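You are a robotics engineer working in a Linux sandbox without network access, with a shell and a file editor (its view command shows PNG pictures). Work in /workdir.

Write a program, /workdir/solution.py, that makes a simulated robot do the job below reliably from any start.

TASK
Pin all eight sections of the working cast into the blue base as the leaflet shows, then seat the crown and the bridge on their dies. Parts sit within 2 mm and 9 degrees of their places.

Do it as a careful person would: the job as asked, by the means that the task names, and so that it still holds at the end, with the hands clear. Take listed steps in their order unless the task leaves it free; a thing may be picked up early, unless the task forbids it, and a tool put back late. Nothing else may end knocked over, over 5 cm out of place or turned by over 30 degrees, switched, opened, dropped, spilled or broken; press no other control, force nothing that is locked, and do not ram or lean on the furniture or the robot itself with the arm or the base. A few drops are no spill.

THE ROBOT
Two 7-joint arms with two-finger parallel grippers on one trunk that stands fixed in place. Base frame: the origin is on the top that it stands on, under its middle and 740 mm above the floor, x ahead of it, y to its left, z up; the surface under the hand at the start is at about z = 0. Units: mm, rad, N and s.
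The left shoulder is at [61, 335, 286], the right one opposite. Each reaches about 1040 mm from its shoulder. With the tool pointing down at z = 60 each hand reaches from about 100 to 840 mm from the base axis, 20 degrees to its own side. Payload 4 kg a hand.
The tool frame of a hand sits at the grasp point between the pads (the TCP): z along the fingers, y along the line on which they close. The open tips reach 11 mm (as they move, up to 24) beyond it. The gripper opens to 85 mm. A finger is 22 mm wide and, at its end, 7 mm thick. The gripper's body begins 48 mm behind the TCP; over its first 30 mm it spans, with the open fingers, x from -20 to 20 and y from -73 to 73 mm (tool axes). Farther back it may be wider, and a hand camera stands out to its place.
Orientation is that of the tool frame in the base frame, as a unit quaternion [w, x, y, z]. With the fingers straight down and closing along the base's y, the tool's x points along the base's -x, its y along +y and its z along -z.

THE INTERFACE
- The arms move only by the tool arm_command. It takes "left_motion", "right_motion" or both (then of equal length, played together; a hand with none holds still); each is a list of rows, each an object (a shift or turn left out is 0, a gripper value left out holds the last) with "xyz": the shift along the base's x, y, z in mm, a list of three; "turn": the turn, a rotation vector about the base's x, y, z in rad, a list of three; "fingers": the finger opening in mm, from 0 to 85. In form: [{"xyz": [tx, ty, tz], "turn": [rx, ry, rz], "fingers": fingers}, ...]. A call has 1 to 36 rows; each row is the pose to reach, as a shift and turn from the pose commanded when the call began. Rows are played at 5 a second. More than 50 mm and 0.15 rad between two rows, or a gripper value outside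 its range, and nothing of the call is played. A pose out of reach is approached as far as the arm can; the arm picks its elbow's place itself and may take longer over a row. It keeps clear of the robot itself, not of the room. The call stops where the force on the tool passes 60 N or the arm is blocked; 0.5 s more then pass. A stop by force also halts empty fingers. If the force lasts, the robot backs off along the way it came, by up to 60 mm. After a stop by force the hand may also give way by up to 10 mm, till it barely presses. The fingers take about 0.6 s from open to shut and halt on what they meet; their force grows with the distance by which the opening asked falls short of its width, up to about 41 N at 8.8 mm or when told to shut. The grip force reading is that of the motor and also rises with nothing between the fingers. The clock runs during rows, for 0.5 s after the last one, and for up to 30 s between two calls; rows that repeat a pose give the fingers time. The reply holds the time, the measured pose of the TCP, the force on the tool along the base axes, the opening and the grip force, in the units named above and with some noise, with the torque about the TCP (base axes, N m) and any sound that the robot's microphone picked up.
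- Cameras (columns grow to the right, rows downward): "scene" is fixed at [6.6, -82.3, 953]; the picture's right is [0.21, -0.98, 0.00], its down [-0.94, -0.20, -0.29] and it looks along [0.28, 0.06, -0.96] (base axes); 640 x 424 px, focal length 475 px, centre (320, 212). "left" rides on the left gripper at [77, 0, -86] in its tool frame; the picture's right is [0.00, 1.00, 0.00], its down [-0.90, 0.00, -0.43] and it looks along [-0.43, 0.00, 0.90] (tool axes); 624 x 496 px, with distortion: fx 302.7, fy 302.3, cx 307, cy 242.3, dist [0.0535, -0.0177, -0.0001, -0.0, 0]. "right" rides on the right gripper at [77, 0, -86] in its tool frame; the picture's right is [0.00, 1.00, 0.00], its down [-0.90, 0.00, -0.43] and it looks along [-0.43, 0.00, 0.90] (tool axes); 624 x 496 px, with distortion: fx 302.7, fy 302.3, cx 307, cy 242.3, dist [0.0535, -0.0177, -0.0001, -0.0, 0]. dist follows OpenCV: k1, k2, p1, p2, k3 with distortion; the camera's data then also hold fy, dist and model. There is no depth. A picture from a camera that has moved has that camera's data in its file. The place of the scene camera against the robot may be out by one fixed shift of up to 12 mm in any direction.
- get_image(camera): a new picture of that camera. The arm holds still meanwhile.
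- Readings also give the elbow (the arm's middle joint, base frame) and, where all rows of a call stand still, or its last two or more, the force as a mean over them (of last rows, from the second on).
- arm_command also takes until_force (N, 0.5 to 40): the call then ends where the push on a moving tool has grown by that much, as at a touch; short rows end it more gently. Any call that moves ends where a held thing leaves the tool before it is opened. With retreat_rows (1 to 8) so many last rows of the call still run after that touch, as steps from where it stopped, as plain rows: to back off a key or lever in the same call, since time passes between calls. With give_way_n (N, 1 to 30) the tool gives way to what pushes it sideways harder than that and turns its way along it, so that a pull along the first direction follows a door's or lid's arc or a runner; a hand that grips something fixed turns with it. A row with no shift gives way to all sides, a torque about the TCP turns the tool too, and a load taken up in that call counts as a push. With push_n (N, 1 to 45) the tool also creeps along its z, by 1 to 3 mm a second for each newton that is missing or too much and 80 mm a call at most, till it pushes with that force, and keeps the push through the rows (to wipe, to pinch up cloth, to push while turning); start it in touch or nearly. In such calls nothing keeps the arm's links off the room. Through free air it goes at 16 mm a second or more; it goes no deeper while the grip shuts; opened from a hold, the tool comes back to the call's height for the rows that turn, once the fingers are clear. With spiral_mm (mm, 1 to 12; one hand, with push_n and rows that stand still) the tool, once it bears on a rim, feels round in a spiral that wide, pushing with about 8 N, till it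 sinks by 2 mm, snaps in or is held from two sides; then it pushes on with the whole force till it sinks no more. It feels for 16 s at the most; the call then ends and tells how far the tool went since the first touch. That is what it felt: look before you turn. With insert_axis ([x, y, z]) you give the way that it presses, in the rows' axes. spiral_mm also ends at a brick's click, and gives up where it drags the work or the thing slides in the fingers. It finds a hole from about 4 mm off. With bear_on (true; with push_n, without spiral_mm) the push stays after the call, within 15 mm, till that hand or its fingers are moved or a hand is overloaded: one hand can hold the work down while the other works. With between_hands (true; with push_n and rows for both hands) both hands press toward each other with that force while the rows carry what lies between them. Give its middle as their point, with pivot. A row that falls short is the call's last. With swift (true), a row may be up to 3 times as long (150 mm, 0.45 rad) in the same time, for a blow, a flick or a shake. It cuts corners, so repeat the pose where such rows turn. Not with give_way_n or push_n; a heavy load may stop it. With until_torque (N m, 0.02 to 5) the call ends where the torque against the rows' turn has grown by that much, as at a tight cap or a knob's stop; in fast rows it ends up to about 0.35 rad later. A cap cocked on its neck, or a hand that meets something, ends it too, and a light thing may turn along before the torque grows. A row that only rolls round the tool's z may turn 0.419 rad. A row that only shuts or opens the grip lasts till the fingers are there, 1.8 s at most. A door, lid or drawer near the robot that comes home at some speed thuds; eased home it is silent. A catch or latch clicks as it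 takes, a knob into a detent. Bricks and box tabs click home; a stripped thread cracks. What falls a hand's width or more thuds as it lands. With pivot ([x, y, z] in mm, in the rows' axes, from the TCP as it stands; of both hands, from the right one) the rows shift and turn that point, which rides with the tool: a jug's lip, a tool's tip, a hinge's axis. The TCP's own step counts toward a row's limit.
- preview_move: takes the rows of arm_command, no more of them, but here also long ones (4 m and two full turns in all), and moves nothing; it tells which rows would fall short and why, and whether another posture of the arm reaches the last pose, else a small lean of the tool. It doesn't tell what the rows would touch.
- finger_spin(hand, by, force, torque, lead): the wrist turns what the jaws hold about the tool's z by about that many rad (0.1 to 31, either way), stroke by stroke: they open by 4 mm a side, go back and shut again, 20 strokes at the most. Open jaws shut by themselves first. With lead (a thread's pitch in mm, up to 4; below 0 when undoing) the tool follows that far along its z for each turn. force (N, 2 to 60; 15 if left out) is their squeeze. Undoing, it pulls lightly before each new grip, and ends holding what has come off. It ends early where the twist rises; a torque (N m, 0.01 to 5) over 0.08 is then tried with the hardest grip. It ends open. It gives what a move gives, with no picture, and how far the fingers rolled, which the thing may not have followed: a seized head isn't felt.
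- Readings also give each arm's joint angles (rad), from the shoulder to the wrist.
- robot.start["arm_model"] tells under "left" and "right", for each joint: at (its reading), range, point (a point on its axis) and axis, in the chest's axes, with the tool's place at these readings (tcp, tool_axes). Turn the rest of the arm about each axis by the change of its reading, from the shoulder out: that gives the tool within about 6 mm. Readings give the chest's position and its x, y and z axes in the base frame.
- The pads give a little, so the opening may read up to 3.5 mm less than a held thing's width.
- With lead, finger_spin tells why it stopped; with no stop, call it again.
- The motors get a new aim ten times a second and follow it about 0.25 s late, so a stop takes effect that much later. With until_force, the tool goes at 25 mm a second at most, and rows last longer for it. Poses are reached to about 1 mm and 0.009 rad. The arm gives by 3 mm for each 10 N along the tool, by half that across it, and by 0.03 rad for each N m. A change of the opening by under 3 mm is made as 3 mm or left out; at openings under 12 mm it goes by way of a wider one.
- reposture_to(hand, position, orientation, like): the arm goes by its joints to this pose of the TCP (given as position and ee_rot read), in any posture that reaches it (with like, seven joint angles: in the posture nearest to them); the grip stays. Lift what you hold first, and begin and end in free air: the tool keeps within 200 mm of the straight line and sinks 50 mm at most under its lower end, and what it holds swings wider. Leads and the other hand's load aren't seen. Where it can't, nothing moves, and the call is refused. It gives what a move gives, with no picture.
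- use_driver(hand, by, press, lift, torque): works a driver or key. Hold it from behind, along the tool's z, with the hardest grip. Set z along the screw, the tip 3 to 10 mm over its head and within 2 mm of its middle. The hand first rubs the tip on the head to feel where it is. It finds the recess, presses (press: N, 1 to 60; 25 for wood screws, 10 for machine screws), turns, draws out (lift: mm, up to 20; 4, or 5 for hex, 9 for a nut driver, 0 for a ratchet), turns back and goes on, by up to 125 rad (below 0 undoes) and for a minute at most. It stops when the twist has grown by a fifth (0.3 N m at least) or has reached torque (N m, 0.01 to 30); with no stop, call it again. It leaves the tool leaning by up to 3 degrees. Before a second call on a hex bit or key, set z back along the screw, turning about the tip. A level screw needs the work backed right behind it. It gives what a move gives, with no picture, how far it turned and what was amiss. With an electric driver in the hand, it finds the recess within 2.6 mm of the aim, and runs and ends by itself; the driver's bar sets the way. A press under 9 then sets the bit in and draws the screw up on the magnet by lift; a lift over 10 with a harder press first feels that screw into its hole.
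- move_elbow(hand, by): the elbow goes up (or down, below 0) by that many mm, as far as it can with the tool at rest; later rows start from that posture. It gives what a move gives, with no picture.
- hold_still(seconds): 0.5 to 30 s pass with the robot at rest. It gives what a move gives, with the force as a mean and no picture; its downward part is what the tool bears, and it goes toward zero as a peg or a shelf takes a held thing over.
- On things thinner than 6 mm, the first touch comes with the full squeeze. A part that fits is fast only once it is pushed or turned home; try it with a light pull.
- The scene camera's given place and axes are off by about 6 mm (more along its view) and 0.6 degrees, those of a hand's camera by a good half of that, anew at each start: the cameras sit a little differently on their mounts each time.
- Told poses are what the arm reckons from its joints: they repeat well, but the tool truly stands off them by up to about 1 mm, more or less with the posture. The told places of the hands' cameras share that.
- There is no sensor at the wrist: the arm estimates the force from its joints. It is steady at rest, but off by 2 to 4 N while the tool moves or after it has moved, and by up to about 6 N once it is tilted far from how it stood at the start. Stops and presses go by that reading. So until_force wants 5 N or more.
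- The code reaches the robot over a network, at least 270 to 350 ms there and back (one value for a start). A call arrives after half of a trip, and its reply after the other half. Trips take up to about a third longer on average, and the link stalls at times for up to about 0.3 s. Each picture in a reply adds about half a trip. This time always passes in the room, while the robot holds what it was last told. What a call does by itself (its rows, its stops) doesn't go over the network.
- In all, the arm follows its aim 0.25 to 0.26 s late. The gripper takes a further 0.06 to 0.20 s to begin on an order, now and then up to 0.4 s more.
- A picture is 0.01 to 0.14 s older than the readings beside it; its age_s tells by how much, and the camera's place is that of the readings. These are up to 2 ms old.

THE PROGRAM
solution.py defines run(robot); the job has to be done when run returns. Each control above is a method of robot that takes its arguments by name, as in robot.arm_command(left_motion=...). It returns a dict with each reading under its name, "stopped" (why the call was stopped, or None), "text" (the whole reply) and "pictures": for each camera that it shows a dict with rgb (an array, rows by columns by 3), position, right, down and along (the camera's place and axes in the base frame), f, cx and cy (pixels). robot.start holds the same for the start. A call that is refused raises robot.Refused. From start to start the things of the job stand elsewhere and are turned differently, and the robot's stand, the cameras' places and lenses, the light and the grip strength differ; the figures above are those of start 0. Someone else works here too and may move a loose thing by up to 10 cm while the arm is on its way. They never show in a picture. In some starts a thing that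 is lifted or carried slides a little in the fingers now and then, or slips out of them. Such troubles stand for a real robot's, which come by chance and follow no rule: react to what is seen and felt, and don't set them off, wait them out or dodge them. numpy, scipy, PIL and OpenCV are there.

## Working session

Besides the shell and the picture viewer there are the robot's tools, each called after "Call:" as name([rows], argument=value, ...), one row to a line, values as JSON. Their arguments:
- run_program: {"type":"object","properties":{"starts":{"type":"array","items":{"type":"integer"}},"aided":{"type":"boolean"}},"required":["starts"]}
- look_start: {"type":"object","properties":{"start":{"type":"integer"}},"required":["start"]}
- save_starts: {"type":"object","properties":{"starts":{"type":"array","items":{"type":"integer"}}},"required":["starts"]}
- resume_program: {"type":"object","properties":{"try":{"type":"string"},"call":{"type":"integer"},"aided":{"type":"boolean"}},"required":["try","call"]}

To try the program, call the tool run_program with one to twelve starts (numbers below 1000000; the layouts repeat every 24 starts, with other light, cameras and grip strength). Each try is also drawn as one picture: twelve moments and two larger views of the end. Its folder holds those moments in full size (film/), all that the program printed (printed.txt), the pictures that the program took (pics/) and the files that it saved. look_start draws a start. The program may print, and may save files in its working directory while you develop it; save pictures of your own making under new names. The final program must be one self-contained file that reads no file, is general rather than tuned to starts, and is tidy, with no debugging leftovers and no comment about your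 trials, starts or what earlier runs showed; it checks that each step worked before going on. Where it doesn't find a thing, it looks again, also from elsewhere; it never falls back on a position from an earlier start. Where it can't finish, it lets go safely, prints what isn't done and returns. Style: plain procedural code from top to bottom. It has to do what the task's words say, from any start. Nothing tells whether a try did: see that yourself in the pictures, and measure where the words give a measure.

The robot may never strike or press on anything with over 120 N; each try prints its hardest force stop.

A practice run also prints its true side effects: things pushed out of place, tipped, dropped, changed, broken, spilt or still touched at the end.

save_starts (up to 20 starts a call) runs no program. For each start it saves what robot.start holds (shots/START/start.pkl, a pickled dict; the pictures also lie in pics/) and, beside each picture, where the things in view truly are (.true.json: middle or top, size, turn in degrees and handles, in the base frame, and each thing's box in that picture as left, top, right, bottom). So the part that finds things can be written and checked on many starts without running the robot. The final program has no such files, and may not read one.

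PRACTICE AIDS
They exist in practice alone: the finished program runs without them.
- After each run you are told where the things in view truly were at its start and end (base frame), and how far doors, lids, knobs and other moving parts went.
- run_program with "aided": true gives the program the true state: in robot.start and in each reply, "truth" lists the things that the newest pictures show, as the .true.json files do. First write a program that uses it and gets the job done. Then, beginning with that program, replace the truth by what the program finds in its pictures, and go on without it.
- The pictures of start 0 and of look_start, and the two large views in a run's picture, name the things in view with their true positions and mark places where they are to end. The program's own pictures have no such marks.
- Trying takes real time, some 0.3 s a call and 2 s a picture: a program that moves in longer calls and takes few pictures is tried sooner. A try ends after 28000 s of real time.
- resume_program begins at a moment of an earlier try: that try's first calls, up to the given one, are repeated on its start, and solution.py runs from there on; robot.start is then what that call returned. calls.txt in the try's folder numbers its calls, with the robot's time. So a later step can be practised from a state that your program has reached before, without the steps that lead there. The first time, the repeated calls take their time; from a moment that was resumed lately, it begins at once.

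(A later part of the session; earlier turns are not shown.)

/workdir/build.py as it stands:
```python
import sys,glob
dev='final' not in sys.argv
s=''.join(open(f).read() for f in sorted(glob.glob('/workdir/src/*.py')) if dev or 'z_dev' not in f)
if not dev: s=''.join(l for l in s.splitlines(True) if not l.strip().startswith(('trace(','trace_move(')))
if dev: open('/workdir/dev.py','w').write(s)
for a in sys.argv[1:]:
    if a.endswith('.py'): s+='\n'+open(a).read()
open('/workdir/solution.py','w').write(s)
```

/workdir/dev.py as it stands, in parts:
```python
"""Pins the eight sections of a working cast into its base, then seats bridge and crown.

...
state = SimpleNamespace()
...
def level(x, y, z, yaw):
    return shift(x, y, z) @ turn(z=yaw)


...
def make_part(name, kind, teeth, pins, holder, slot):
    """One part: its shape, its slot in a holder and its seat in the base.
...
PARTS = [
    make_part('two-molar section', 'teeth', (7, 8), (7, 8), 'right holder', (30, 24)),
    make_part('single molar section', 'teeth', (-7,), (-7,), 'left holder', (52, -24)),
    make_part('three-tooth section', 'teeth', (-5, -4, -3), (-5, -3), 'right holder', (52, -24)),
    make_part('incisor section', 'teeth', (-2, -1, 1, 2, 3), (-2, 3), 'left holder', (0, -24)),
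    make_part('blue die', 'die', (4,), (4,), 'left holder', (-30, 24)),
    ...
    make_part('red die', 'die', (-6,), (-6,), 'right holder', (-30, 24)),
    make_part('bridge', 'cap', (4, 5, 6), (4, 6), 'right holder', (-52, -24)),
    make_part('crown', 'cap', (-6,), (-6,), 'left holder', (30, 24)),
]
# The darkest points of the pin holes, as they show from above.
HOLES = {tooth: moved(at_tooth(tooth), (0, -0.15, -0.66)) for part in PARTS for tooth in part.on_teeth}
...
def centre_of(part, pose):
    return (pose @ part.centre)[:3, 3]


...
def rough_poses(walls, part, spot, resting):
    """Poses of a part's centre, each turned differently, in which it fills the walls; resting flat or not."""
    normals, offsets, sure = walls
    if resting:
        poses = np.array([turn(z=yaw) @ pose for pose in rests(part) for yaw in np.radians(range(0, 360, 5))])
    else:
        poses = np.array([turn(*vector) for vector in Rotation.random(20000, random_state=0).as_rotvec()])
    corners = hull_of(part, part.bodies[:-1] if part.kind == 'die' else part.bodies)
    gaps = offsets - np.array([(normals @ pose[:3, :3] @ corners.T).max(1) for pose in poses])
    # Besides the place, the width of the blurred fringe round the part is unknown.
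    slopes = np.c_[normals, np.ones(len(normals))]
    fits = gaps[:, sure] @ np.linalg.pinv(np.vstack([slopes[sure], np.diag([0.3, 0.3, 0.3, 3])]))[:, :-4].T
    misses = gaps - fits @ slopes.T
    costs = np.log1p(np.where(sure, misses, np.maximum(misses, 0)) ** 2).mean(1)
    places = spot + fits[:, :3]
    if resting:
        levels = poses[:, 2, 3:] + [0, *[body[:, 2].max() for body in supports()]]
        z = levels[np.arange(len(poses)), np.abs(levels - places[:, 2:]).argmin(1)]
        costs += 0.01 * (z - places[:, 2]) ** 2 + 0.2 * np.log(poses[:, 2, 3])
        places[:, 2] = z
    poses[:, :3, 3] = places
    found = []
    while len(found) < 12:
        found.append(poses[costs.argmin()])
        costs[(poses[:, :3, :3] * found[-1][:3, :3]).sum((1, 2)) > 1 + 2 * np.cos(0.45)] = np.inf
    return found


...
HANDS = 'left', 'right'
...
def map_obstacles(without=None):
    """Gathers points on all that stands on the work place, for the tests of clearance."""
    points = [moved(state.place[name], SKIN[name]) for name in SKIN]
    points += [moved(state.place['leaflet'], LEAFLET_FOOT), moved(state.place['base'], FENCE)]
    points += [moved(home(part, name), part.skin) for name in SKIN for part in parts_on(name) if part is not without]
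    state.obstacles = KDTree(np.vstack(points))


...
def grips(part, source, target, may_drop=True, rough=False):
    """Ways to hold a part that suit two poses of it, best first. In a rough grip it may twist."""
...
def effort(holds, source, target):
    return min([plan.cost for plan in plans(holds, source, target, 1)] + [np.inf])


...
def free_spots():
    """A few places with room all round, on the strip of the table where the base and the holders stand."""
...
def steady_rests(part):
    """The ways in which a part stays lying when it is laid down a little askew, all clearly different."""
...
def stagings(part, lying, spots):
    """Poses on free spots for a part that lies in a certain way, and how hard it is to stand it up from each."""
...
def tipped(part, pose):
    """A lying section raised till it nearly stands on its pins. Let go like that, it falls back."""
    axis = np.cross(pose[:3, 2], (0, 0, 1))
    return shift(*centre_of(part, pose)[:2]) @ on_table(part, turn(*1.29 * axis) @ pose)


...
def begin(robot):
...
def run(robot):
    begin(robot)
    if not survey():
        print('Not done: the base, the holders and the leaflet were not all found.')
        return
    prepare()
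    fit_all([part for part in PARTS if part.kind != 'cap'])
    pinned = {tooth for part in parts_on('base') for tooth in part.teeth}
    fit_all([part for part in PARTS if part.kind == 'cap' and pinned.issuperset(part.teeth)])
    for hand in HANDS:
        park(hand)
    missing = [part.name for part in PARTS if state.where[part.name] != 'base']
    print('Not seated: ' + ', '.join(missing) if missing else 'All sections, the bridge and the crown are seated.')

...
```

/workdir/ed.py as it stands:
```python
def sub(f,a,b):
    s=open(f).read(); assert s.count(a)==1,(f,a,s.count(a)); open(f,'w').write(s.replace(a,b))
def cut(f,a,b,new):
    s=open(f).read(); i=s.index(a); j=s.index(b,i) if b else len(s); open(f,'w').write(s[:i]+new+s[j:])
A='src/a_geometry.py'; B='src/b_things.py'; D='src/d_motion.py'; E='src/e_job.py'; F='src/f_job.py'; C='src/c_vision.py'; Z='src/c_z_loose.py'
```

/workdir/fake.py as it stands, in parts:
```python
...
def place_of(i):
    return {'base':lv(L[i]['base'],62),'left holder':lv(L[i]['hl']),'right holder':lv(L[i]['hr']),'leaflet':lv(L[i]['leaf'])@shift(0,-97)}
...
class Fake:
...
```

View /workdir/v/a.png

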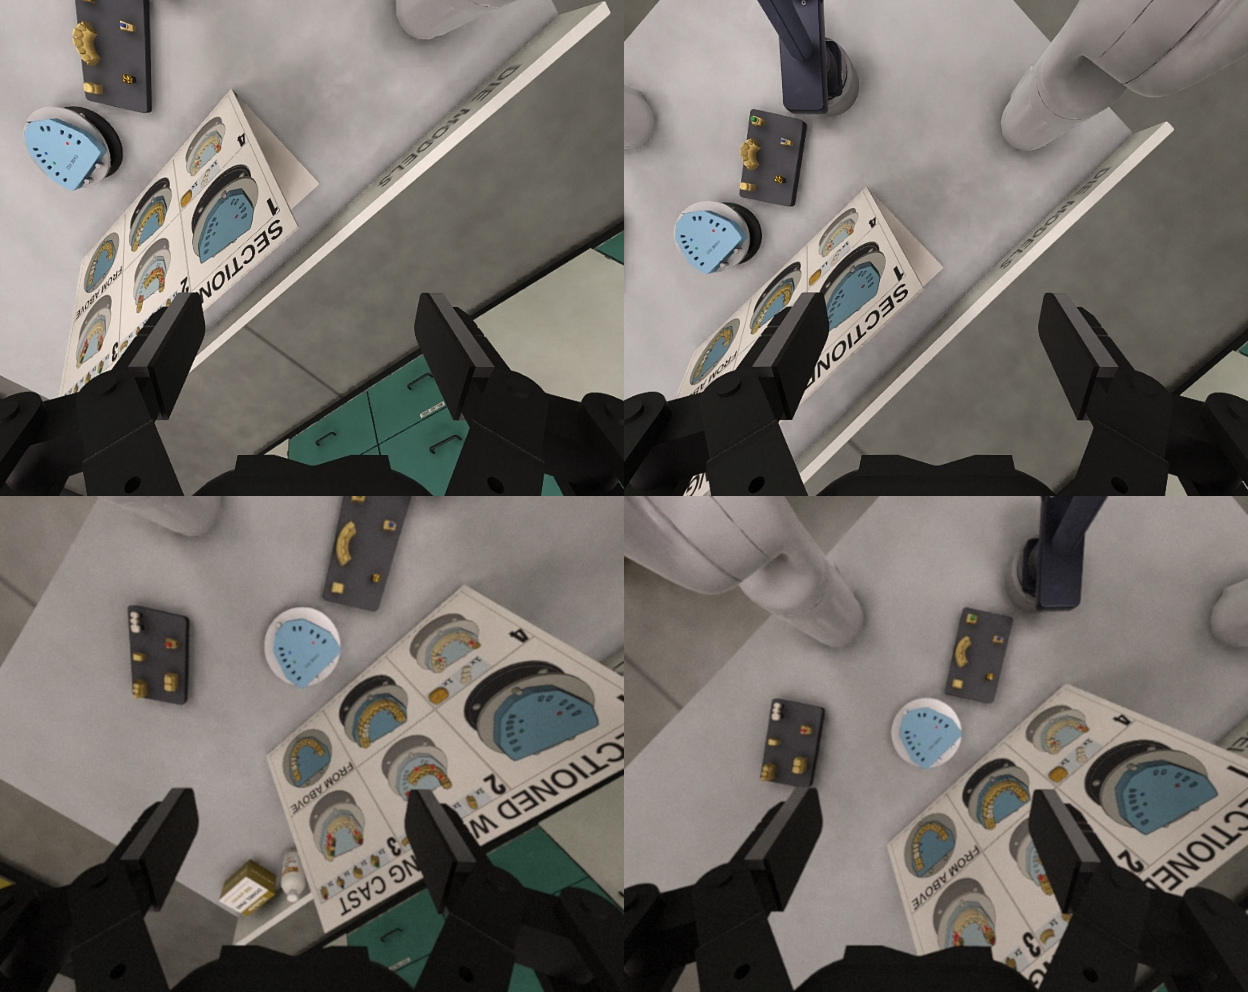

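```bash
cd /workdir && cp -r src old/src_ctx9 && python - <<'E'
from ed import *
sub(B,"""    make_part('bridge', 'cap', (4, 5, 6), (4, 6), 'right holder', (-52, -24)),
    make_part('crown', 'cap', (-6,), (-6,), 'left holder', (30, 24)),
""","""    make_part('crown', 'cap', (-6,), (-6,), 'left holder', (30, 24)),
    make_part('bridge', 'cap', (4, 5, 6), (4, 6), 'right holder', (-52, -24)),
""")
sub(A,"then seats bridge and crown","then seats crown and bridge")
sub(F,"All sections, the bridge and the crown are seated.","All sections, the crown and the bridge are seated.")
sub(F,"""    found = []
    for yaw in np.radians(range(0, 360, 15)):
        way = level(*points.mean(0)[:2], floor, yaw)""","""    found = []
    for yaw in np.radians(range(0, 360, 15)) if state.obstacles.query(points)[0].min() < 20 else ():
        way = level(*points.mean(0)[:2], floor, yaw)""")
E
python build.py && (time python fake.py 0:24) 2>&1 | cut -c1-220
```

```text
0 |two r0.8|sin r1.1|thr l2.2|inc r3.3|blu r1.8|too l2.5|gre r2.5|red r1.9|cro r2.3|bri l3.2 29s
1 Hr l0.8|two l0.8|sin r1.7|thr r1.6|inc r2.9|blu r3.3|too r1.9|gre r2.8|red r1.9|cro r2.8|bri r2.6 49s
2 Hr r1.8|two r2.3x|sin l2.1|thr l2.7|inc l2.7|blu l1.8|too l2.5|gre l1.9|red l2.1|cro l2.3|bri l2.6 48s
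3 Hr l2.5|two l1.5|sin l1.1|thr l2.9|inc l2.7|blu l1.8|too l2.6|gre l2.2|red l1.9|cro l2.3|bri l3.0 39s
4 |two r0.8|sin l1.9|thr r3.1|inc l3.3|blu l1.8|too r2.5|gre l2.5|red l3.0|cro l2.3|bri r3.6 19s
5 |two r1.3|sin l2.3|thr l2.7|inc l2.7|blu l1.8|too l2.5|gre l1.9|red l1.9|cro l2.3|bri l2.6 18s
6 Hr l1.9|two l0.8|sin l1.1|thr l2.5|inc l3.2|blu l1.8|too l1.9|gre r2.5|red r2.2|cro r2.3|bri r2.6 37s
7 Hl l3.3|two r1.4|sin r1.6|thr r2.1|inc l3.3|blu l1.8|too r2.5|gre r2.8|red r2.1|cro r2.3|bri r2.6 39s
8 |two r2.3x|sin r1.4|thr l3.2|inc l2.7|blu l1.8|too l2.4|gre l1.9|red l2.3|cro l2.3|bri l2.6 23s
9 Hr r1.8|two r1.7|sin r1.1|thr l3.9|inc l2.7|blu l1.8|too l3.1|gre l1.9|red l2.8|cro l2.3|bri l3.5 48s
10 |two r0.9|sin r1.1|thr r2.7|inc l3.3|blu l1.8|too l3.3|gre l1.9|red l2.7|cro l2.3|bri l3.6 35s
11 |two r0.9|sin l1.7|thr r3.0|inc l3.3|blu l1.8|too r2.9|gre l2.5|red l2.9|cro l2.3|bri r4.0 26s
12 |two r0.8|sin r1.3|thr r2.5|inc l3.3|blu l1.8|too l2.2|gre l1.9|red l1.9|cro l2.3|bri l2.6 21s
13 |two r1.3|sin r1.1|thr l3.7|inc l2.7|blu l1.8|too l2.8|gre l1.9|red l2.5|cro l2.3|bri l3.0 24s
14 Hr l1.6|two l1.2|sin l1.1|thr l2.0|inc l2.7|blu l1.8|too l1.9|gre l1.9|red l1.9|cro l2.3|bri l2.6 42s
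15 |two r1.1|sin l1.7|thr r2.6|inc l3.3|blu l1.8|too l2.8|gre l1.9|red r2.5|cro r2.9|bri l3.6 24s
16 Hl Hl l4.9x|two l1.1|sin l2.1|thr l2.8|inc l2.7|blu l1.8|too r2.5|gre l2.5|red l1.9|cro l2.6|bri l2.7 35s
17 Hr l2.0|two l0.8|sin l2.1|thr l1.9|inc l2.8|blu l1.8|too l1.9|gre l2.2|red l1.9|cro l2.3|bri l2.6 35s
18 Hl l4.4x|two l0.8|sin l2.4x|thr r2.2|inc r5.8x|blu l2.6|too l1.9|gre l2.2|red l2.3|cro l2.9|bri l2.6 43s
19 Hr l1.4|two l0.8|sin l1.1|thr l1.6|inc l2.7|blu l1.8|too l1.9|gre l1.9|red l1.9|cro l2.3|bri l2.9 45s
20 |two l0.8|sin r1.7|thr r1.6|inc r3.7|blu l2.9|too l1.9|gre r3.4|red r1.9|cro r2.8|bri r2.6 26s
21 Hl r3.7|two r1.4|sin r1.1|thr l3.3|inc l2.7|blu l1.8|too l2.5|gre l1.9|red l2.4|cro l2.3|bri l2.6 56s
22 Hl l4.1x|two l0.8|sin r1.7|thr r1.6|inc r3.8|blu l2.5|too l1.9|gre l1.9|red r2.5|cro r2.3|bri r2.6 55s
23 |two r0.8|sin l1.7|thr r2.6|inc l3.3|blu l1.8|too r2.5|gre l2.5|red l2.3|cro l2.3|bri l3.0 28s

real	7m9.738s
user	14m0.589s
sys	0m0.300s
```

Call:
run_program(starts=[64,65,66,67,68,69,70,71,73,74,75,79], aided=true)

```text
start 64: the program ran to its end; ended at 910 s after 428 calls; force stops 0; side effects: none; picture: runs/031_start64/film.png
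truly, at the start (base frame, mm): green-tipped die middle [85.0, -145.0, 23.0], turned -71.0 degrees; incisor section middle [99.0, -196.0, 26.0], turned -71.0 degrees; single molar section middle [119.0, -244.0, 24.0], turned -71.0 degrees; blue-tipped die middle [138.0, -151.0, 23.0], turned -71.0 degrees; zirconia bridge middle [310.0, -313.0, 32.0], turned -13.0 degrees; toothless section middle [360.0, -324.0, 20.0], turned -13.0 degrees; three-tooth section middle [411.0, -336.0, 26.0], turned -13.0 degrees; red-tipped die middle [341.0, -271.0, 23.0], turned -13.0 degrees; two-molar section middle [400.0, -284.0, 24.0], turned -13.0 degrees; leaflet middle [367.0, -19.0, 133.0], turned -48.0 degrees; die hardener bottle middle [708.0, -197.0, 55.0], turned -51.0 degrees; die holder middle [365.0, -301.0, 17.0], turned -13.0 degrees
truly, at the end (base frame, mm): green-tipped die middle [269.0, -197.0, 67.0], turned 35.0 degrees; incisor section middle [230.0, -200.0, 70.0], turned -38.0 degrees; single molar section middle [235.0, -146.0, 68.0], turned -131.0 degrees; blue-tipped die middle [253.0, -205.0, 67.0], turned 17.0 degrees; metal crown middle [227.0, -155.0, 82.0], turned -125.0 degrees; zirconia bridge middle [262.0, -201.0, 82.0], turned 24.0 degrees; toothless section middle [261.0, -202.0, 64.0], turned 27.0 degrees; three-tooth section middle [220.0, -172.0, 70.0], turned -105.0 degrees; red-tipped die middle [227.0, -155.0, 67.0], turned -125.0 degrees; two-molar section middle [283.0, -186.0, 68.0], turned 42.0 degrees
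All sections, the crown and the bridge are seated.

start 65: the program ran to its end; ended at 833 s after 402 calls; force stops 0; side effects: none; picture: runs/031_start65/film.png
truly, at the start (base frame, mm): green-tipped die middle [111.0, 102.0, 23.0], turned -92.0 degrees; incisor section middle [106.0, 49.0, 26.0], turned -92.0 degrees; single molar section middle [107.0, -2.0, 24.0], turned -92.0 degrees; blue-tipped die middle [158.0, 78.0, 23.0], turned -92.0 degrees; metal crown middle [156.0, 18.0, 32.0], turned -92.0 degrees; zirconia bridge middle [162.0, -194.0, 32.0], turned -101.0 degrees; toothless section middle [152.0, -244.0, 20.0], turned -101.0 degrees; three-tooth section middle [142.0, -295.0, 26.0], turned -101.0 degrees; red-tipped die middle [205.0, -224.0, 23.0], turned -101.0 degrees; two-molar section middle [193.0, -282.0, 24.0], turned -101.0 degrees; die hardener bottle middle [562.0, -440.0, 55.0], turned -96.0 degrees; dowel pins box middle [542.0, -570.0, 25.0], turned -87.0 degrees; leaflet middle [465.0, -47.0, 133.0], turned -105.0 degrees
truly, at the end (base frame, mm): green-tipped die middle [251.0, -130.0, 67.0], turned -10.0 degrees; incisor section middle [221.0, -104.0, 70.0], turned -83.0 degrees; single molar section middle [263.0, -69.0, 68.0], turned -176.0 degrees; blue-tipped die middle [234.0, -124.0, 67.0], turned -28.0 degrees; metal crown middle [251.0, -70.0, 82.0], turned -171.0 degrees; zirconia bridge middle [244.0, -127.0, 82.0], turned -20.0 degrees; toothless section middle [242.0, -128.0, 64.0], turned -19.0 degrees; three-tooth section middle [234.0, -77.0, 70.0], turned -150.0 degrees; red-tipped die middle [251.0, -70.0, 67.0], turned -170.0 degrees; two-molar section middle [269.0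, -132.0, 68.0], turned -3.0 degrees
All sections, the crown and the bridge are seated.

start 66: the program ran to its end; ended at 914 s after 419 calls; force stops 0; side effects: none; picture: runs/031_start66/film.png
truly, at the start (base frame, mm): green-tipped die middle [235.0, 474.0, 23.0], turned -76.0 degrees; incisor section middle [245.0, 423.0, 26.0], turned -76.0 degrees; single molar section middle [261.0, 373.0, 24.0], turned -76.0 degrees; blue-tipped die middle [287.0, 465.0, 23.0], turned -76.0 degrees; metal crown middle [302.0, 406.0, 32.0], turned -76.0 degrees; zirconia bridge middle [220.0, 112.0, 32.0], turned -120.0 degrees; toothless section middle [194.0, 68.0, 20.0], turned -120.0 degrees; three-tooth section middle [168.0, 23.0, 26.0], turned -120.0 degrees; red-tipped die middle [251.0, 70.0, 23.0], turned -120.0 degrees; two-molar section middle [220.0, 18.0, 24.0], turned -120.0 degrees; leaflet middle [477.0, 187.0, 133.0], turned -81.0 degrees; die holder middle [215.0, 56.0, 17.0], turned -120.0 degrees; die hardener bottle middle [562.0, -140.0, 55.0], turned -96.0 degrees; die holder middle [271.0, 430.0, 17.0], turned -76.0 degrees; dowel pins box middle [542.0, -270.0, 25.0], turned -87.0 degrees
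truly, at the end (base frame, mm): green-tipped die middle [252.0, 170.0, 67.0], turned -10.0 degrees; incisor section middle [222.0, 196.0, 70.0], turned -82.0 degrees; single molar section middle [263.0, 231.0, 68.0], turned -177.0 degrees; blue-tipped die middle [234.0, 176.0, 67.0], turned -29.0 degrees; metal crown middle [252.0, 230.0, 82.0], turned -171.0 degrees; zirconia bridge middle [244.0, 172.0, 82.0], turned -20.0 degrees; toothless section middle [242.0, 172.0, 64.0], turned -19.0 degrees; three-tooth section middle [234.0, 223.0, 70.0], turned -150.0 degrees; red-tipped die middle [252.0, 230.0, 67.0], turned -170.0 degrees; two-molar section middle [269.0, 168.0, 68.0], turned -4.0 degrees; die holder middle [273.0, 472.0, 17.0], turned -76.0 degrees
All sections, the crown and the bridge are seated.

start 67: the program ran to its end; ended at 897 s after 437 calls; force stops 0; side effects: none; picture: runs/031_start67/film.png
truly, at the start (base frame, mm): green-tipped die middle [186.0, 64.0, 23.0], turned -129.0 degrees; incisor section middle [151.0, 25.0, 26.0], turned -129.0 degrees; single molar section middle [121.0, -17.0, 24.0], turned -129.0 degrees; blue-tipped die middle [209.0, 17.0, 23.0], turned -129.0 degrees; metal crown middle [172.0, -30.0, 32.0], turned -129.0 degrees; zirconia bridge middle [134.0, -173.0, 32.0], turned -60.0 degrees; toothless section middle [159.0, -217.0, 20.0], turned -60.0 degrees; three-tooth section middle [185.0, -262.0, 26.0], turned -60.0 degrees; red-tipped die middle [185.0, -167.0, 23.0], turned -60.0 degrees; two-molar section middle [215.0, -219.0, 24.0], turned -60.0 degrees; die hardener bottle middle [562.0, -440.0, 55.0], turned -96.0 degrees; leaflet middle [491.0, 9.0, 133.0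], turned -93.0 degrees; dowel pins box middle [542.0, -570.0, 25.0], turned -87.0 degrees; die holder middle [180.0, -205.0, 17.0], turned -60.0 degrees
truly, at the end (base frame, mm): green-tipped die middle [252.0, -130.0, 67.0], turned -10.0 degrees; incisor section middle [221.0, -104.0, 70.0], turned -83.0 degrees; single molar section middle [263.0, -69.0, 68.0], turned -177.0 degrees; blue-tipped die middle [234.0, -124.0, 67.0], turned -29.0 degrees; metal crown middle [252.0, -71.0, 82.0], turned -171.0 degrees; zirconia bridge middle [244.0, -127.0, 82.0], turned -21.0 degrees; toothless section middle [242.0, -128.0, 64.0], turned -18.0 degrees; three-tooth section middle [234.0, -77.0, 70.0], turned -150.0 degrees; red-tipped die middle [252.0, -70.0, 67.0], turned -170.0 degrees; two-molar section middle [269.0, -132.0, 68.0], turned -3.0 degrees
All sections, the crown and the bridge are seated.

start 68: the program ran to its end; ended at 1386 s after 625 calls; force stops 0; side effects: none; picture: runs/031_start68/film.png
truly, at the start (base frame, mm): green-tipped die middle [239.0, 416.0, 23.0], turned -73.0 degrees; incisor section middle [252.0, 366.0, 26.0], turned -73.0 degrees; single molar section middle [269.0, 317.0, 24.0], turned -73.0 degrees; blue-tipped die middle [292.0, 409.0, 23.0], turned -73.0 degrees; metal crown middle [309.0, 352.0, 32.0], turned -73.0 degrees; zirconia bridge middle [148.0, 65.0, 32.0], turned -94.0 degrees; toothless section middle [144.0, 15.0, 20.0], turned -94.0 degrees; three-tooth section middle [140.0, -38.0, 26.0], turned -94.0 degrees; red-tipped die middle [194.0, 41.0, 23.0], turned -94.0 degrees; two-molar section middle [190.0, -19.0, 24.0], turned -94.0 degrees; leaflet middle [484.0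, 153.0, 133.0], turned -85.0 degrees; die holder middle [277.0, 373.0, 17.0], turned -73.0 degrees; die holder middle [168.0, 13.0, 17.0], turned -94.0 degrees; die hardener bottle middle [562.0, -140.0, 55.0], turned -96.0 degrees
truly, at the end (base frame, mm): green-tipped die middle [252.0, 170.0, 67.0], turned -10.0 degrees; incisor section middle [221.0, 196.0, 70.0], turned -83.0 degrees; single molar section middle [263.0, 231.0, 68.0], turned -177.0 degrees; blue-tipped die middle [234.0, 176.0, 67.0], turned -29.0 degrees; metal crown middle [252.0, 230.0, 82.0], turned -171.0 degrees; zirconia bridge middle [244.0, 173.0, 82.0], turned -21.0 degrees; toothless section middle [242.0, 172.0, 64.0], turned -18.0 degrees; three-tooth section middle [234.0, 223.0, 70.0], turned -150.0 degrees; red-tipped die middle [252.0, 230.0, 67.0], turned -170.0 degrees; two-molar section middle [269.0, 168.0, 68.0], turned -3.0 degrees
All sections, the crown and the bridge are seated.

start 69: the program ran to its end; ended at 776 s after 375 calls; force stops 0; side effects: none; picture: runs/031_start69/film.png
truly, at the start (base frame, mm): green-tipped die middle [113.0, 45.0, 23.0], turned -97.0 degrees; incisor section middle [104.0, -7.0, 26.0], turned -97.0 degrees; single molar section middle [100.0, -59.0, 24.0], turned -97.0 degrees; blue-tipped die middle [158.0, 17.0, 23.0], turned -97.0 degrees; zirconia bridge middle [282.0, -308.0, 32.0], turned -115.0 degrees; three-tooth section middle [238.0, -402.0, 26.0], turned -115.0 degrees; red-tipped die middle [316.0, -348.0, 23.0], turned -115.0 degrees; two-molar section middle [291.0, -402.0, 24.0], turned -115.0 degrees; die hardener bottle middle [562.0, -540.0, 55.0], turned -96.0 degrees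; dowel pins box middle [542.0, -670.0, 25.0], turned -87.0 degrees; leaflet middle [468.0, -200.0, 133.0], turned -90.0 degrees; die holder middle [282.0, -365.0, 17.0], turned -115.0 degrees
truly, at the end (base frame, mm): green-tipped die middle [252.0, -230.0, 67.0], turned -10.0 degrees; incisor section middle [222.0, -204.0, 70.0], turned -82.0 degrees; single molar section middle [263.0, -169.0, 68.0], turned -176.0 degrees; blue-tipped die middle [234.0, -224.0, 67.0], turned -29.0 degrees; metal crown middle [251.0, -171.0, 82.0], turned -171.0 degrees; zirconia bridge middle [244.0, -228.0, 82.0], turned -20.0 degrees; toothless section middle [242.0, -228.0, 64.0], turned -19.0 degrees; three-tooth section middle [234.0, -177.0, 70.0], turned -150.0 degrees; red-tipped die middle [251.0, -170.0, 67.0], turned -170.0 degrees; two-molar section middle [269.0, -232.0, 68.0], turned -4.0 degrees; dowel pins box middle [542.0, -670.0, 25.0], turned -87.0 degrees
All sections, the crown and the bridge are seated.

start 70: the program ran to its end; ended at 927 s after 412 calls; force stops 0; side effects: none; picture: runs/031_start70/film.png
truly, at the start (base frame, mm): green-tipped die middle [301.0, 449.0, 23.0], turned -121.0 degrees; incisor section middle [272.0, 405.0, 26.0], turned -121.0 degrees; single molar section middle [248.0, 359.0, 24.0], turned -121.0 degrees; blue-tipped die middle [331.0, 405.0, 23.0], turned -121.0 degrees; metal crown middle [300.0, 354.0, 32.0], turned -121.0 degrees; zirconia bridge middle [125.0, 99.0, 32.0], turned -90.0 degrees; toothless section middle [124.0, 48.0, 20.0], turned -90.0 degrees; three-tooth section middle [124.0, -4.0, 26.0], turned -90.0 degrees; red-tipped die middle [173.0, 78.0, 23.0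], turned -90.0 degrees; two-molar section middle [172.0, 18.0, 24.0], turned -90.0 degrees; leaflet middle [510.0, 144.0, 133.0], turned -89.0 degrees; die holder middle [149.0, 48.0, 17.0], turned -90.0 degrees; die holder middle [295.0, 392.0, 17.0], turned -121.0 degrees; die hardener bottle middle [562.0, -140.0, 55.0], turned -96.0 degrees
truly, at the end (base frame, mm): green-tipped die middle [251.0, 170.0, 67.0], turned -10.0 degrees; incisor section middle [222.0, 196.0, 70.0], turned -82.0 degrees; single molar section middle [263.0, 231.0, 68.0], turned -177.0 degrees; blue-tipped die middle [234.0, 176.0, 67.0], turned -28.0 degrees; metal crown middle [252.0, 230.0, 82.0], turned -171.0 degrees; zirconia bridge middle [244.0, 173.0, 82.0], turned -21.0 degrees; toothless section middle [242.0, 172.0, 64.0], turned -17.0 degrees; three-tooth section middle [234.0, 224.0, 70.0], turned -150.0 degrees; red-tipped die middle [252.0, 230.0, 67.0], turned -170.0 degrees; two-molar section middle [269.0, 168.0, 68.0], turned -4.0 degrees
All sections, the crown and the bridge are seated.

start 71: the program ran to its end; ended at 883 s after 389 calls; force stops 0; side effects: none; picture: runs/031_start71/film.png
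truly, at the start (base frame, mm): green-tipped die middle [18.0, -121.0, 23.0], turned -37.0 degrees; incisor section middle [58.0, -155.0, 26.0], turned -37.0 degrees; single molar section middle [101.0, -184.0, 24.0], turned -37.0 degrees; blue-tipped die middle [64.0, -96.0, 23.0], turned -37.0 degrees; metal crown middle [112.0, -132.0, 32.0], turned -37.0 degrees; zirconia bridge middle [353.0, -320.0, 32.0], turned -53.0 degrees; toothless section middle [384.0, -361.0, 20.0], turned -53.0 degrees; three-tooth section middle [416.0, -403.0, 26.0], turned -53.0 degrees; red-tipped die middle [404.0, -308.0, 23.0], turned -53.0 degrees; two-molar section middle [440.0, -356.0, 24.0], turned -53.0 degrees; leaflet middle [381.0, 7.0, 133.0], turned -37.0 degrees; die holder middle [403.0, -346.0, 17.0], turned -53.0 degrees; die hardener bottle middle [708.0, -197.0, 55.0], turned -51.0 degrees
truly, at the end (base frame, mm): green-tipped die middle [270.0, -197.0, 67.0], turned 35.0 degrees; incisor section middle [230.0, -200.0, 70.0], turned -37.0 degrees; single molar section middle [234.0, -145.0, 68.0], turned -132.0 degrees; blue-tipped die middle [253.0, -205.0, 67.0], turned 15.0 degrees; metal crown middle [227.0, -155.0, 82.0], turned -126.0 degrees; zirconia bridge middle [263.0, -201.0, 82.0], turned 25.0 degrees; toothless section middle [261.0, -202.0, 64.0], turned 28.0 degrees; three-tooth section middle [220.0, -171.0, 70.0], turned -105.0 degrees; red-tipped die middle [227.0, -155.0, 67.0], turned -126.0 degrees; two-molar section middle [283.0, -186.0, 68.0], turned 42.0 degrees
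All sections, the crown and the bridge are seated.

start 73: the program ran to its end; ended at 784 s after 381 calls; force stops 0; side effects: none; picture: runs/031_start73/film.png
truly, at the start (base frame, mm): green-tipped die middle [185.0, 392.0, 23.0], turned -54.0 degrees; incisor section middle [213.0, 348.0, 26.0], turned -54.0 degrees; single molar section middle [246.0, 308.0, 24.0], turned -54.0 degrees; blue-tipped die middle [237.0, 403.0, 23.0], turned -54.0 degrees; metal crown middle [272.0, 354.0, 32.0], turned -54.0 degrees; zirconia bridge middle [105.0, 54.0, 32.0], turned -96.0 degrees; three-tooth section middle [94.0, -49.0, 26.0], turned -96.0 degrees; red-tipped die middle [150.0, 28.0, 23.0], turned -96.0 degrees; two-molar section middle [144.0, -32.0, 24.0], turned -96.0 degrees; leaflet middle [495.0, 172.0, 133.0], turned -94.0 degrees; die hardener bottle middle [562.0, -140.0, 55.0], turned -96.0 degrees; die holder middle [123.0, 1.0, 17.0], turned -96.0 degrees; die holder middle [235.0, 365.0, 17.0], turned -54.0 degrees; dowel pins box middle [542.0, -270.0, 25.0], turned -87.0 degrees
truly, at the end (base frame, mm): green-tipped die middle [252.0, 170.0, 67.0], turned -10.0 degrees; incisor section middle [221.0, 196.0, 70.0], turned -82.0 degrees; single molar section middle [263.0, 231.0, 68.0], turned -177.0 degrees; blue-tipped die middle [234.0, 176.0, 67.0], turned -29.0 degrees; metal crown middle [251.0, 230.0, 82.0], turned -170.0 degrees; zirconia bridge middle [244.0, 172.0, 82.0], turned -20.0 degrees; toothless section middle [242.0, 172.0, 64.0], turned -18.0 degrees; three-tooth section middle [234.0, 224.0, 70.0], turned -150.0 degrees; red-tipped die middle [251.0, 230.0, 67.0], turned -170.0 degrees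; two-molar section middle [269.0, 168.0, 68.0], turned -3.0 degrees
All sections, the crown and the bridge are seated.

start 74: the program ran to its end; ended at 723 s after 349 calls; force stops 0; side effects: none; picture: runs/031_start74/film.png
truly, at the start (base frame, mm): green-tipped die middle [140.0, -73.0, 23.0], turned -115.0 degrees; incisor section middle [115.0, -119.0, 26.0], turned -115.0 degrees; single molar section middle [95.0, -167.0, 24.0], turned -115.0 degrees; zirconia bridge middle [194.0, -345.0, 32.0], turned -91.0 degrees; toothless section middle [192.0, -396.0, 20.0], turned -91.0 degrees; three-tooth section middle [191.0, -448.0, 26.0], turned -91.0 degrees; red-tipped die middle [241.0, -367.0, 23.0], turned -91.0 degrees; two-molar section middle [240.0, -427.0, 24.0], turned -91.0 degrees; die hardener bottle middle [562.0, -540.0, 55.0], turned -96.0 degrees; leaflet middle [435.0, -204.0, 133.0], turned -80.0 degrees; dowel pins box middle [542.0, -670.0, 25.0], turned -87.0 degrees; die holder middle [217.0, -396.0, 17.0], turned -91.0 degrees
truly, at the end (base frame, mm): green-tipped die middle [252.0, -230.0, 67.0], turned -10.0 degrees; incisor section middle [221.0, -204.0, 70.0], turned -82.0 degrees; single molar section middle [263.0, -169.0, 68.0], turned -177.0 degrees; blue-tipped die middle [234.0, -224.0, 67.0], turned -28.0 degrees; metal crown middle [251.0, -170.0, 82.0], turned -171.0 degrees; zirconia bridge middle [244.0, -227.0, 82.0], turned -20.0 degrees; toothless section middle [242.0, -228.0, 64.0], turned -19.0 degrees; three-tooth section middle [234.0, -176.0, 70.0], turned -150.0 degrees; red-tipped die middle [252.0, -170.0, 67.0], turned -170.0 degrees; two-molar section middle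 [269.0, -232.0, 68.0], turned -4.0 degrees; dowel pins box middle [542.0, -670.0, 25.0], turned -87.0 degrees
All sections, the crown and the bridge are seated.

start 75: the program ran to its end; ended at 835 s after 392 calls; force stops 0; side effects: none; picture: runs/031_start75/film.png
truly, at the start (base frame, mm): green-tipped die middle [190.0, 129.0, 23.0], turned -119.0 degrees; incisor section middle [163.0, 84.0, 26.0], turned -119.0 degrees; single molar section middle [140.0, 38.0, 24.0], turned -119.0 degrees; blue-tipped die middle [222.0, 87.0, 23.0], turned -119.0 degrees; zirconia bridge middle [156.0, -306.0, 32.0], turned -95.0 degrees; red-tipped die middle [201.0, -332.0, 23.0], turned -95.0 degrees; two-molar section middle [195.0, -391.0, 24.0], turned -95.0 degrees; die hardener bottle middle [512.0, -490.0, 55.0], turned -96.0 degrees; leaflet middle [393.0, -213.0, 133.0], turned -91.0 degrees; dowel pins box middle [492.0, -620.0, 25.0], turned -87.0 degrees; die holder middle [175.0, -359.0, 17.0], turned -95.0 degrees
truly, at the end (base frame, mm): green-tipped die middle [202.0, -180.0, 67.0], turned -10.0 degrees; incisor section middle [171.0, -154.0, 70.0], turned -83.0 degrees; single molar section middle [213.0, -119.0, 68.0], turned -177.0 degrees; blue-tipped die middle [184.0, -174.0, 67.0], turned -30.0 degrees; metal crown middle [201.0, -120.0, 82.0], turned -171.0 degrees; zirconia bridge middle [194.0, -177.0, 82.0], turned -21.0 degrees; toothless section middle [192.0, -178.0, 64.0], turned -19.0 degrees; three-tooth section middle [184.0, -126.0, 70.0], turned -150.0 degrees; red-tipped die middle [201.0, -120.0, 67.0], turned -170.0 degrees; two-molar section middle [219.0, -182.0, 68.0], turned -2.0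 degrees; dowel pins box middle [492.0, -620.0, 25.0], turned -87.0 degrees; die hardener bottle middle [512.0, -490.0, 55.0], turned -96.0 degrees
All sections, the crown and the bridge are seated.

start 79: the program ran to its end; ended at 890 s after 416 calls; force stops 0; side effects: none; picture: runs/031_start79/film.png
truly, at the start (base frame, mm): green-tipped die middle [75.0, -53.0, 23.0], turned -77.0 degrees; incisor section middle [84.0, -104.0, 26.0], turned -77.0 degrees; single molar section middle [98.0, -154.0, 24.0], turned -77.0 degrees; blue-tipped die middle [127.0, -64.0, 23.0], turned -77.0 degrees; metal crown middle [140.0, -122.0, 32.0], turned -77.0 degrees; zirconia bridge middle [352.0, -330.0, 32.0], turned -31.0 degrees; toothless section middle [396.0, -357.0, 20.0], turned -31.0 degrees; three-tooth section middle [441.0, -384.0, 26.0], turned -31.0 degrees; red-tipped die middle [395.0, -300.0, 23.0], turned -31.0 degrees; two-molar section middle [446.0, -331.0, 24.0], turned -31.0 degrees; leaflet middle [388.0, -32.0, 133.0], turned -45.0 degrees; die holder middle [408.0, -336.0, 17.0], turned -31.0 degrees; die hardener bottle middle [708.0, -197.0, 55.0], turned -51.0 degrees
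truly, at the end (base frame, mm): green-tipped die middle [270.0, -197.0, 67.0], turned 35.0 degrees; incisor section middle [230.0, -200.0, 70.0], turned -38.0 degrees; single molar section middle [235.0, -145.0, 68.0], turned -132.0 degrees; blue-tipped die middle [253.0, -205.0, 67.0], turned 16.0 degrees; metal crown middle [227.0, -154.0, 82.0], turned -125.0 degrees; zirconia bridge middle [262.0, -200.0, 82.0], turned 24.0 degrees; three-tooth section middle [220.0, -171.0, 70.0], turned -105.0 degrees; red-tipped die middle [227.0, -155.0, 67.0], turned -125.0 degrees; two-molar section middle [283.0, -186.0, 68.0], turned 42.0 degrees
All sections, the crown and the bridge are seated.
```

```bash
cd /workdir && python summ.py 031 2>&1 | cut -c1-260; python rec.py 031 2>&1 | cut -c1-900
```

```text
64  <HAUL left holder [ 0. 43.] -0.25 incisor section> <HAUL left holder [ 0. 43.] -0.25 incisor section>l |two:l 0.1 |sin:l -0.1 |thr:l 0.2 |inc:l 0.2 |blu:l 0.0 |too:r 5.1 |gre:l 4.5 S(0.69,0.37) |red:ll 4.6 |end:........ |cro:l felt[0.1-0.2] -0.0 S(0.53,0.3
65  <HAUL right holder [43. 0.] 0.25 two-molar section>l |two:l -0.0 |sin:l -0.3 |thr:l H(3.4,-0.0,1°) felt[-0.9-1.1] 0.1 |inc:l 0.2 |blu:l 0.3 |too:l 5.2 |gre:l 16.3 5.5 |red:l 5.0 |end:........ |cro:l -0.0 S(0.54,0.31) |bri:l H(-1.3,-0.1,-3°) 0.3 |end:.. 833
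66  <HAUL left holder [-0. 43.] 0.0 incisor section>l |two:l 0.0 |sin:l 0.0 |thr:r -0.1 |inc:r 1.8 |blu:l 0.2 |too:l 5.4 |gre:l felt[1.51.3] 3.5 |red:l 5.8 S(0.63,0.3) |end:........ |cro:l 0.0 S(0.42,0.3) |bri:l 0.3 |end:.. 913.4 93
67  |two:l 0.0 |sin:l 0.0 |thr:l -0.1 |inc:l H(1.1,0.0,-3°) felt[2.32.4] 4.2 |blu:l -0.0 |too:l 5.1 |gre:l H(2.1,-0.0,0°) felt[3.93.8] 1.6 S(0.55,0.38) |red:l 15.3 15.0 felt[-0.10.] 5.2 S(0.63,0.27) |end:........ |cro:l H(-2.8,0.1,-3°) felt[-1.-1.1] -0.0 |bri:
68  |two:l felt[2.22.2] 0.2 |sin:r 0.2 |thr:r SLIP SLIP <LOST [291.66 219.27 0. ]> <LOOSE 0.59 ( ([369.4, 201.3, 12.1]), 89, 12)> <RELAY 11.05 ( ([297., -10., 12.]),  ([ 1. , -0.3, -0. ])) [4>r <LOOSE 0.52 ( ([291.4, -0.6, 12.1]), 90, 29)>rrrrrr <RELAY 6.97 ( 
69  <HAUL left holder [43. -0.] 0.0 incisor section>r |two:r 0.1 |sin:r 0.1 |thr:l -0.0 |inc:l 0.2 |blu:l 0.1 |too:l 5.3 |gre:l 5.5 |red:l 6.3 |end:........ |cro:l felt[0.-0.1] -0.1 |bri:l -0.3 |end:.. 776.2 88
70  <HAUL left holder [ 0. -43.] -0.0 incisor section>l |two:l -0.1 |sin:r -0.4 |thr:r 0.1 |inc:r -0.2 S(0.6,0.39) |blu:l -0.1 |too:l 4.5 |gre:l 4.0 |red:r 4.7 |end:........ |cro:r 0.3 S(0.5,0.3) |bri:r 0.0 |end: -0.01. 926.6 92
71  |two:r 0.0 |sin:ll -0.1 |thr:r 0.3 |inc:l -0.2 |blu:ll -0.1 |too:r 5.4 |gre:l 4.3 |red:l 14.9 5.0 |end:........ |cro:l 0.1 |bri:l 0.1 |end:.. 883.2 58
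73  <HAUL right holder [30.41 30.41] -0.0 two-molar section>l |two:l 0.1 |sin:r -0.3 |thr:r H(-1.2,0.1,2°) felt[0.-0.2] 0.4 |inc:r -0.2 |blu:r 2.2 |too:r H(1.1,0.0,-0°) felt[1.62.] 4.7 |gre:r 5.4 |red:r 5.5 |end:........ |cro:r 1.6 |bri:r 0.1 |end:.. 784.0 88
74  |two:rl -0.2 |sin:l 0.1 |thr:l 0.3 |inc:l 0.0 |blu:l 0.1 |too:l 6.7 |gre:l 4.5 |red:l 5.6 |end:........ |cro:l -0.0 |bri:l -0.1 |end:.. 722.5 61
75  <HAUL right holder [43. 0.] -0.0 two-molar section>l |two:l 0.1 |sin:l 0.0 |thr:l -0.5 |inc:l 0.3 |blu:l -0.2 |too:l 5.9 |gre:l 5.1 |red:l 4.8 S(0.69,0.31) |end:........ |cro:l 0.0 |bri:l -0.2 |end:.. 834.6 86
79  <HAUL left holder [30.41 30.41] 0.0 incisor section>l |two:r 0.1 |sin:r -0.1 |thr:r H(-3.4,-0.0,-0°) felt[0.10.1] -0.2 |inc:l 0.2 |blu:l 0.2 |too:r 5.0 |gre:r 5.2 |red:r 4.6 |end:........ |cro:r H(-3.4,0.1,-3°) felt[-1.-0.8] 2.1 S(0.63,0.3) |bri:r H(-2.1,-
68 three-tooth section  drop[293 220 132 4] [ LOST s0.77! #32L 59 [369 201 12] 89 12 T[371 199 12] RELAY r6.7 rf0.68 rf0.52! s0.75 s0.57 s0.5! #40L 52 [291 -0 12] 90 29 T[294 -3 12] r4.3!! r4.6!! r4.7!! r4.7!! r4.9!! r5.1!! RELAY r2.5 rf0.69 rf0.57 s0.75 s0.54 s0.53! #48L 59 [329 -200 12] 90 29 T[332 -204 12] l5.0 rf0.55 rf0.55 in10.4 in10.6 in6.5 r2.1 in-0.3
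```

```bash
cd /workdir && cat > t61.py <<'E'
"""For every part and way of lying: stand-up cost and which other ways can be reached."""
from fake import *
def one(a):
    lay,k=a
    begin(Fake()); state.place=place_of(lay); state.camera_fix={h:np.zeros(6) for h in HANDS}; part=PARTS[k]; dev.trace=lambda *a:None
    for p in PARTS[:k]: state.where[p.name]='base'
    state.where[part.name]=None; map_obstacles(); W=steady_rests(part); spots=free_spots(); o=[]
    staged=[stagings(part,l,spots) for l in W]
    for i,l in enumerate(W):
        src=staged[i][0][int(np.argmin(staged[i][1]))]; to=[]
        for j,m in enumerate(W):
            if j==i: continue
            poses=staged[j][0]
            if part.pins and m[2,:3]@l[2,:3]<-.8: poses=[tipped(part,p) for p in poses]
            h=grips(part,src,poses[0],may_drop=False)
            e=min([effort(h,s,p) for s in staged[i][0][:8:2] for p in poses[:8]]+[np.inf]) if h else np.inf
            if np.isfinite(e): to.append(f'{j}:{e:.0f}')
        o.append(f"   {i} up{l[2,:3].round(1)} h{centre_of(part,l)[2]:.1f} stand {staged[i][1].min():.1f} ({np.isfinite(staged[i][1]).sum()}) -> {' '.join(to)}")
    return f'{lay} {part.name}\n'+'\n'.join(o)
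if __name__=='__main__':
    import multiprocessing as mp
    for r in mp.Pool(2).imap(one,[(int(sys.argv[1]),k) for k in map(int,sys.argv[2:])]): print(r,flush=True)
E
time python t61.py 5 0 1 2 3 4 5 6 7 8 9
```

```text
5 two-molar section
   0 up[-0.   1.  -0.1] h7.0 stand 5.4 (30) -> 4:6
   1 up[-0.  -1.  -0.1] h7.0 stand 5.5 (28) -> 4:6
   2 up[-1. -0.  0.] h11.4 stand 4.3 (7) -> 3:6 4:4
   3 up[ 1. -0.  0.] h11.4 stand 4.4 (28) -> 2:6 4:4
   4 up[-0.  0. -1.] h11.2 stand inf (0) -> 0:5 1:5 2:4 3:4
5 single molar section
   0 up[ 1. -0.  0.] h5.5 stand 5.9 (1) -> 4:5
   1 up[-1. -0.  0.] h5.5 stand 5.3 (11) -> 4:5
   2 up[ 0.  -1.  -0.1] h7.1 stand 5.4 (29) -> 4:6
   3 up[-0.   1.  -0.1] h7.1 stand 5.5 (29) -> 4:6
   4 up[-0.  0. -1.] h11.5 stand inf (0) -> 0:5 1:5 2:5 3:5
5 three-tooth section
   0 up[ 1.  -0.3 -0. ] h12.2 stand 4.9 (20) -> 3:6 4:5
   1 up[-0.  -1.  -0.2] h7.8 stand 7.0 (23) -> 4:6
   2 up[-0.   1.  -0.2] h7.1 stand inf (0) -> 4:8
   3 up[-1.  -0.3  0. ] h12.2 stand 5.4 (19) -> 0:5 4:5
   4 up[ 0.1 -0.  -1. ] h13.3 stand inf (0) -> 0:5 1:6 2:8 3:5
5 incisor section
   0 up[ 0.  -0.3 -1. ] h14.7 stand inf (0) -> 1:6 2:7
   1 up[ 0.1 -1.  -0.2] h10.8 stand inf (0) -> 0:6
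   2 up[-0.2  1.  -0.2] h9.8 stand 8.3 (14) -> 0:7
5 blue die
   0 up[ 1.  -0.1  0. ] h3.8 stand 5.9 (10) -> 1:7
   1 up[-1.  -0.1 -0. ] h3.7 stand inf (0) -> 0:7
   2 up[ 0.  -0.9 -0.4] h7.4 stand 9.2 (9) -> 
   3 up[-0.   0.9 -0.4] h6.8 stand inf (0) -> 
5 toothless section
   0 up[ 1.  -0.1  0. ] h3.7 stand 6.0 (15) -> 1:7 2:7
   1 up[-1.  -0.1  0. ] h3.8 stand inf (0) -> 0:6 2:7
   2 up[-0.  0. -1.] h7.8 stand inf (0) -> 0:7 1:7 3:6 4:6
   3 up[0. 1. 0.] h7.0 stand 6.0 (13) -> 4:7
   4 up[ 0. -1. -0.] h7.7 stand 6.7 (28) -> 2:6 3:7
5 green die
   0 up[ 1.  -0.1 -0. ] h5.5 stand 5.4 (9) -> 1:6 4:5
   1 up[-1.  -0.1  0. ] h5.5 stand inf (0) -> 0:6 4:5
   2 up[-0.  -0.9 -0.4] h7.4 stand inf (0) -> 4:5
   3 up[ 0.   0.9 -0.3] h7.0 stand inf (0) -> 4:6
   4 up[-0.  0. -1.] h12.4 stand inf (0) -> 0:5 1:6 2:5 3:6
5 red die
   0 up[-1.  -0.1 -0. ] h5.5 stand 5.6 (2) -> 1:6 4:5
   1 up[ 1.  -0.1 -0. ] h5.5 stand 5.2 (15) -> 0:6 4:5
   2 up[ 0.  -0.9 -0.4] h7.4 stand inf (0) -> 4:5
   3 up[ 0.   0.9 -0.3] h7.0 stand inf (0) -> 4:6
   4 up[-0.  0. -1.] h12.4 stand inf (0) -> 1:5 2:5 3:6
5 crown
   0 up[-0.  0. -1.] h3.3 stand inf (0) -> 
   1 up[0. 0. 1.] h3.6 stand 2.8 (40) -> 2:8
   2 up[-1.   0.   0.3] h5.3 stand 4.9 (25) -> 
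   3 up[1.  0.  0.3] h5.3 stand 4.7 (12) -> 
   4 up[ 0.  -1.  -0.1] h5.8 stand inf (0) -> 
   5 up[ 0.   1.  -0.2] h5.7 stand 6.8 (11) -> 
5 bridge
   0 up[0. 0. 1.] h3.7 stand 3.2 (40) -> 
   1 up[-0. -0. -1.] h3.9 stand inf (0) -> 
   2 up[ 0.1 -1.   0.2] h5.7 stand inf (0) -> 
   3 up[ 0.1  1.  -0.2] h5.3 stand inf (0) -> 
real	2m18.353s
user	4m20.718s
sys	0m0.208s
```

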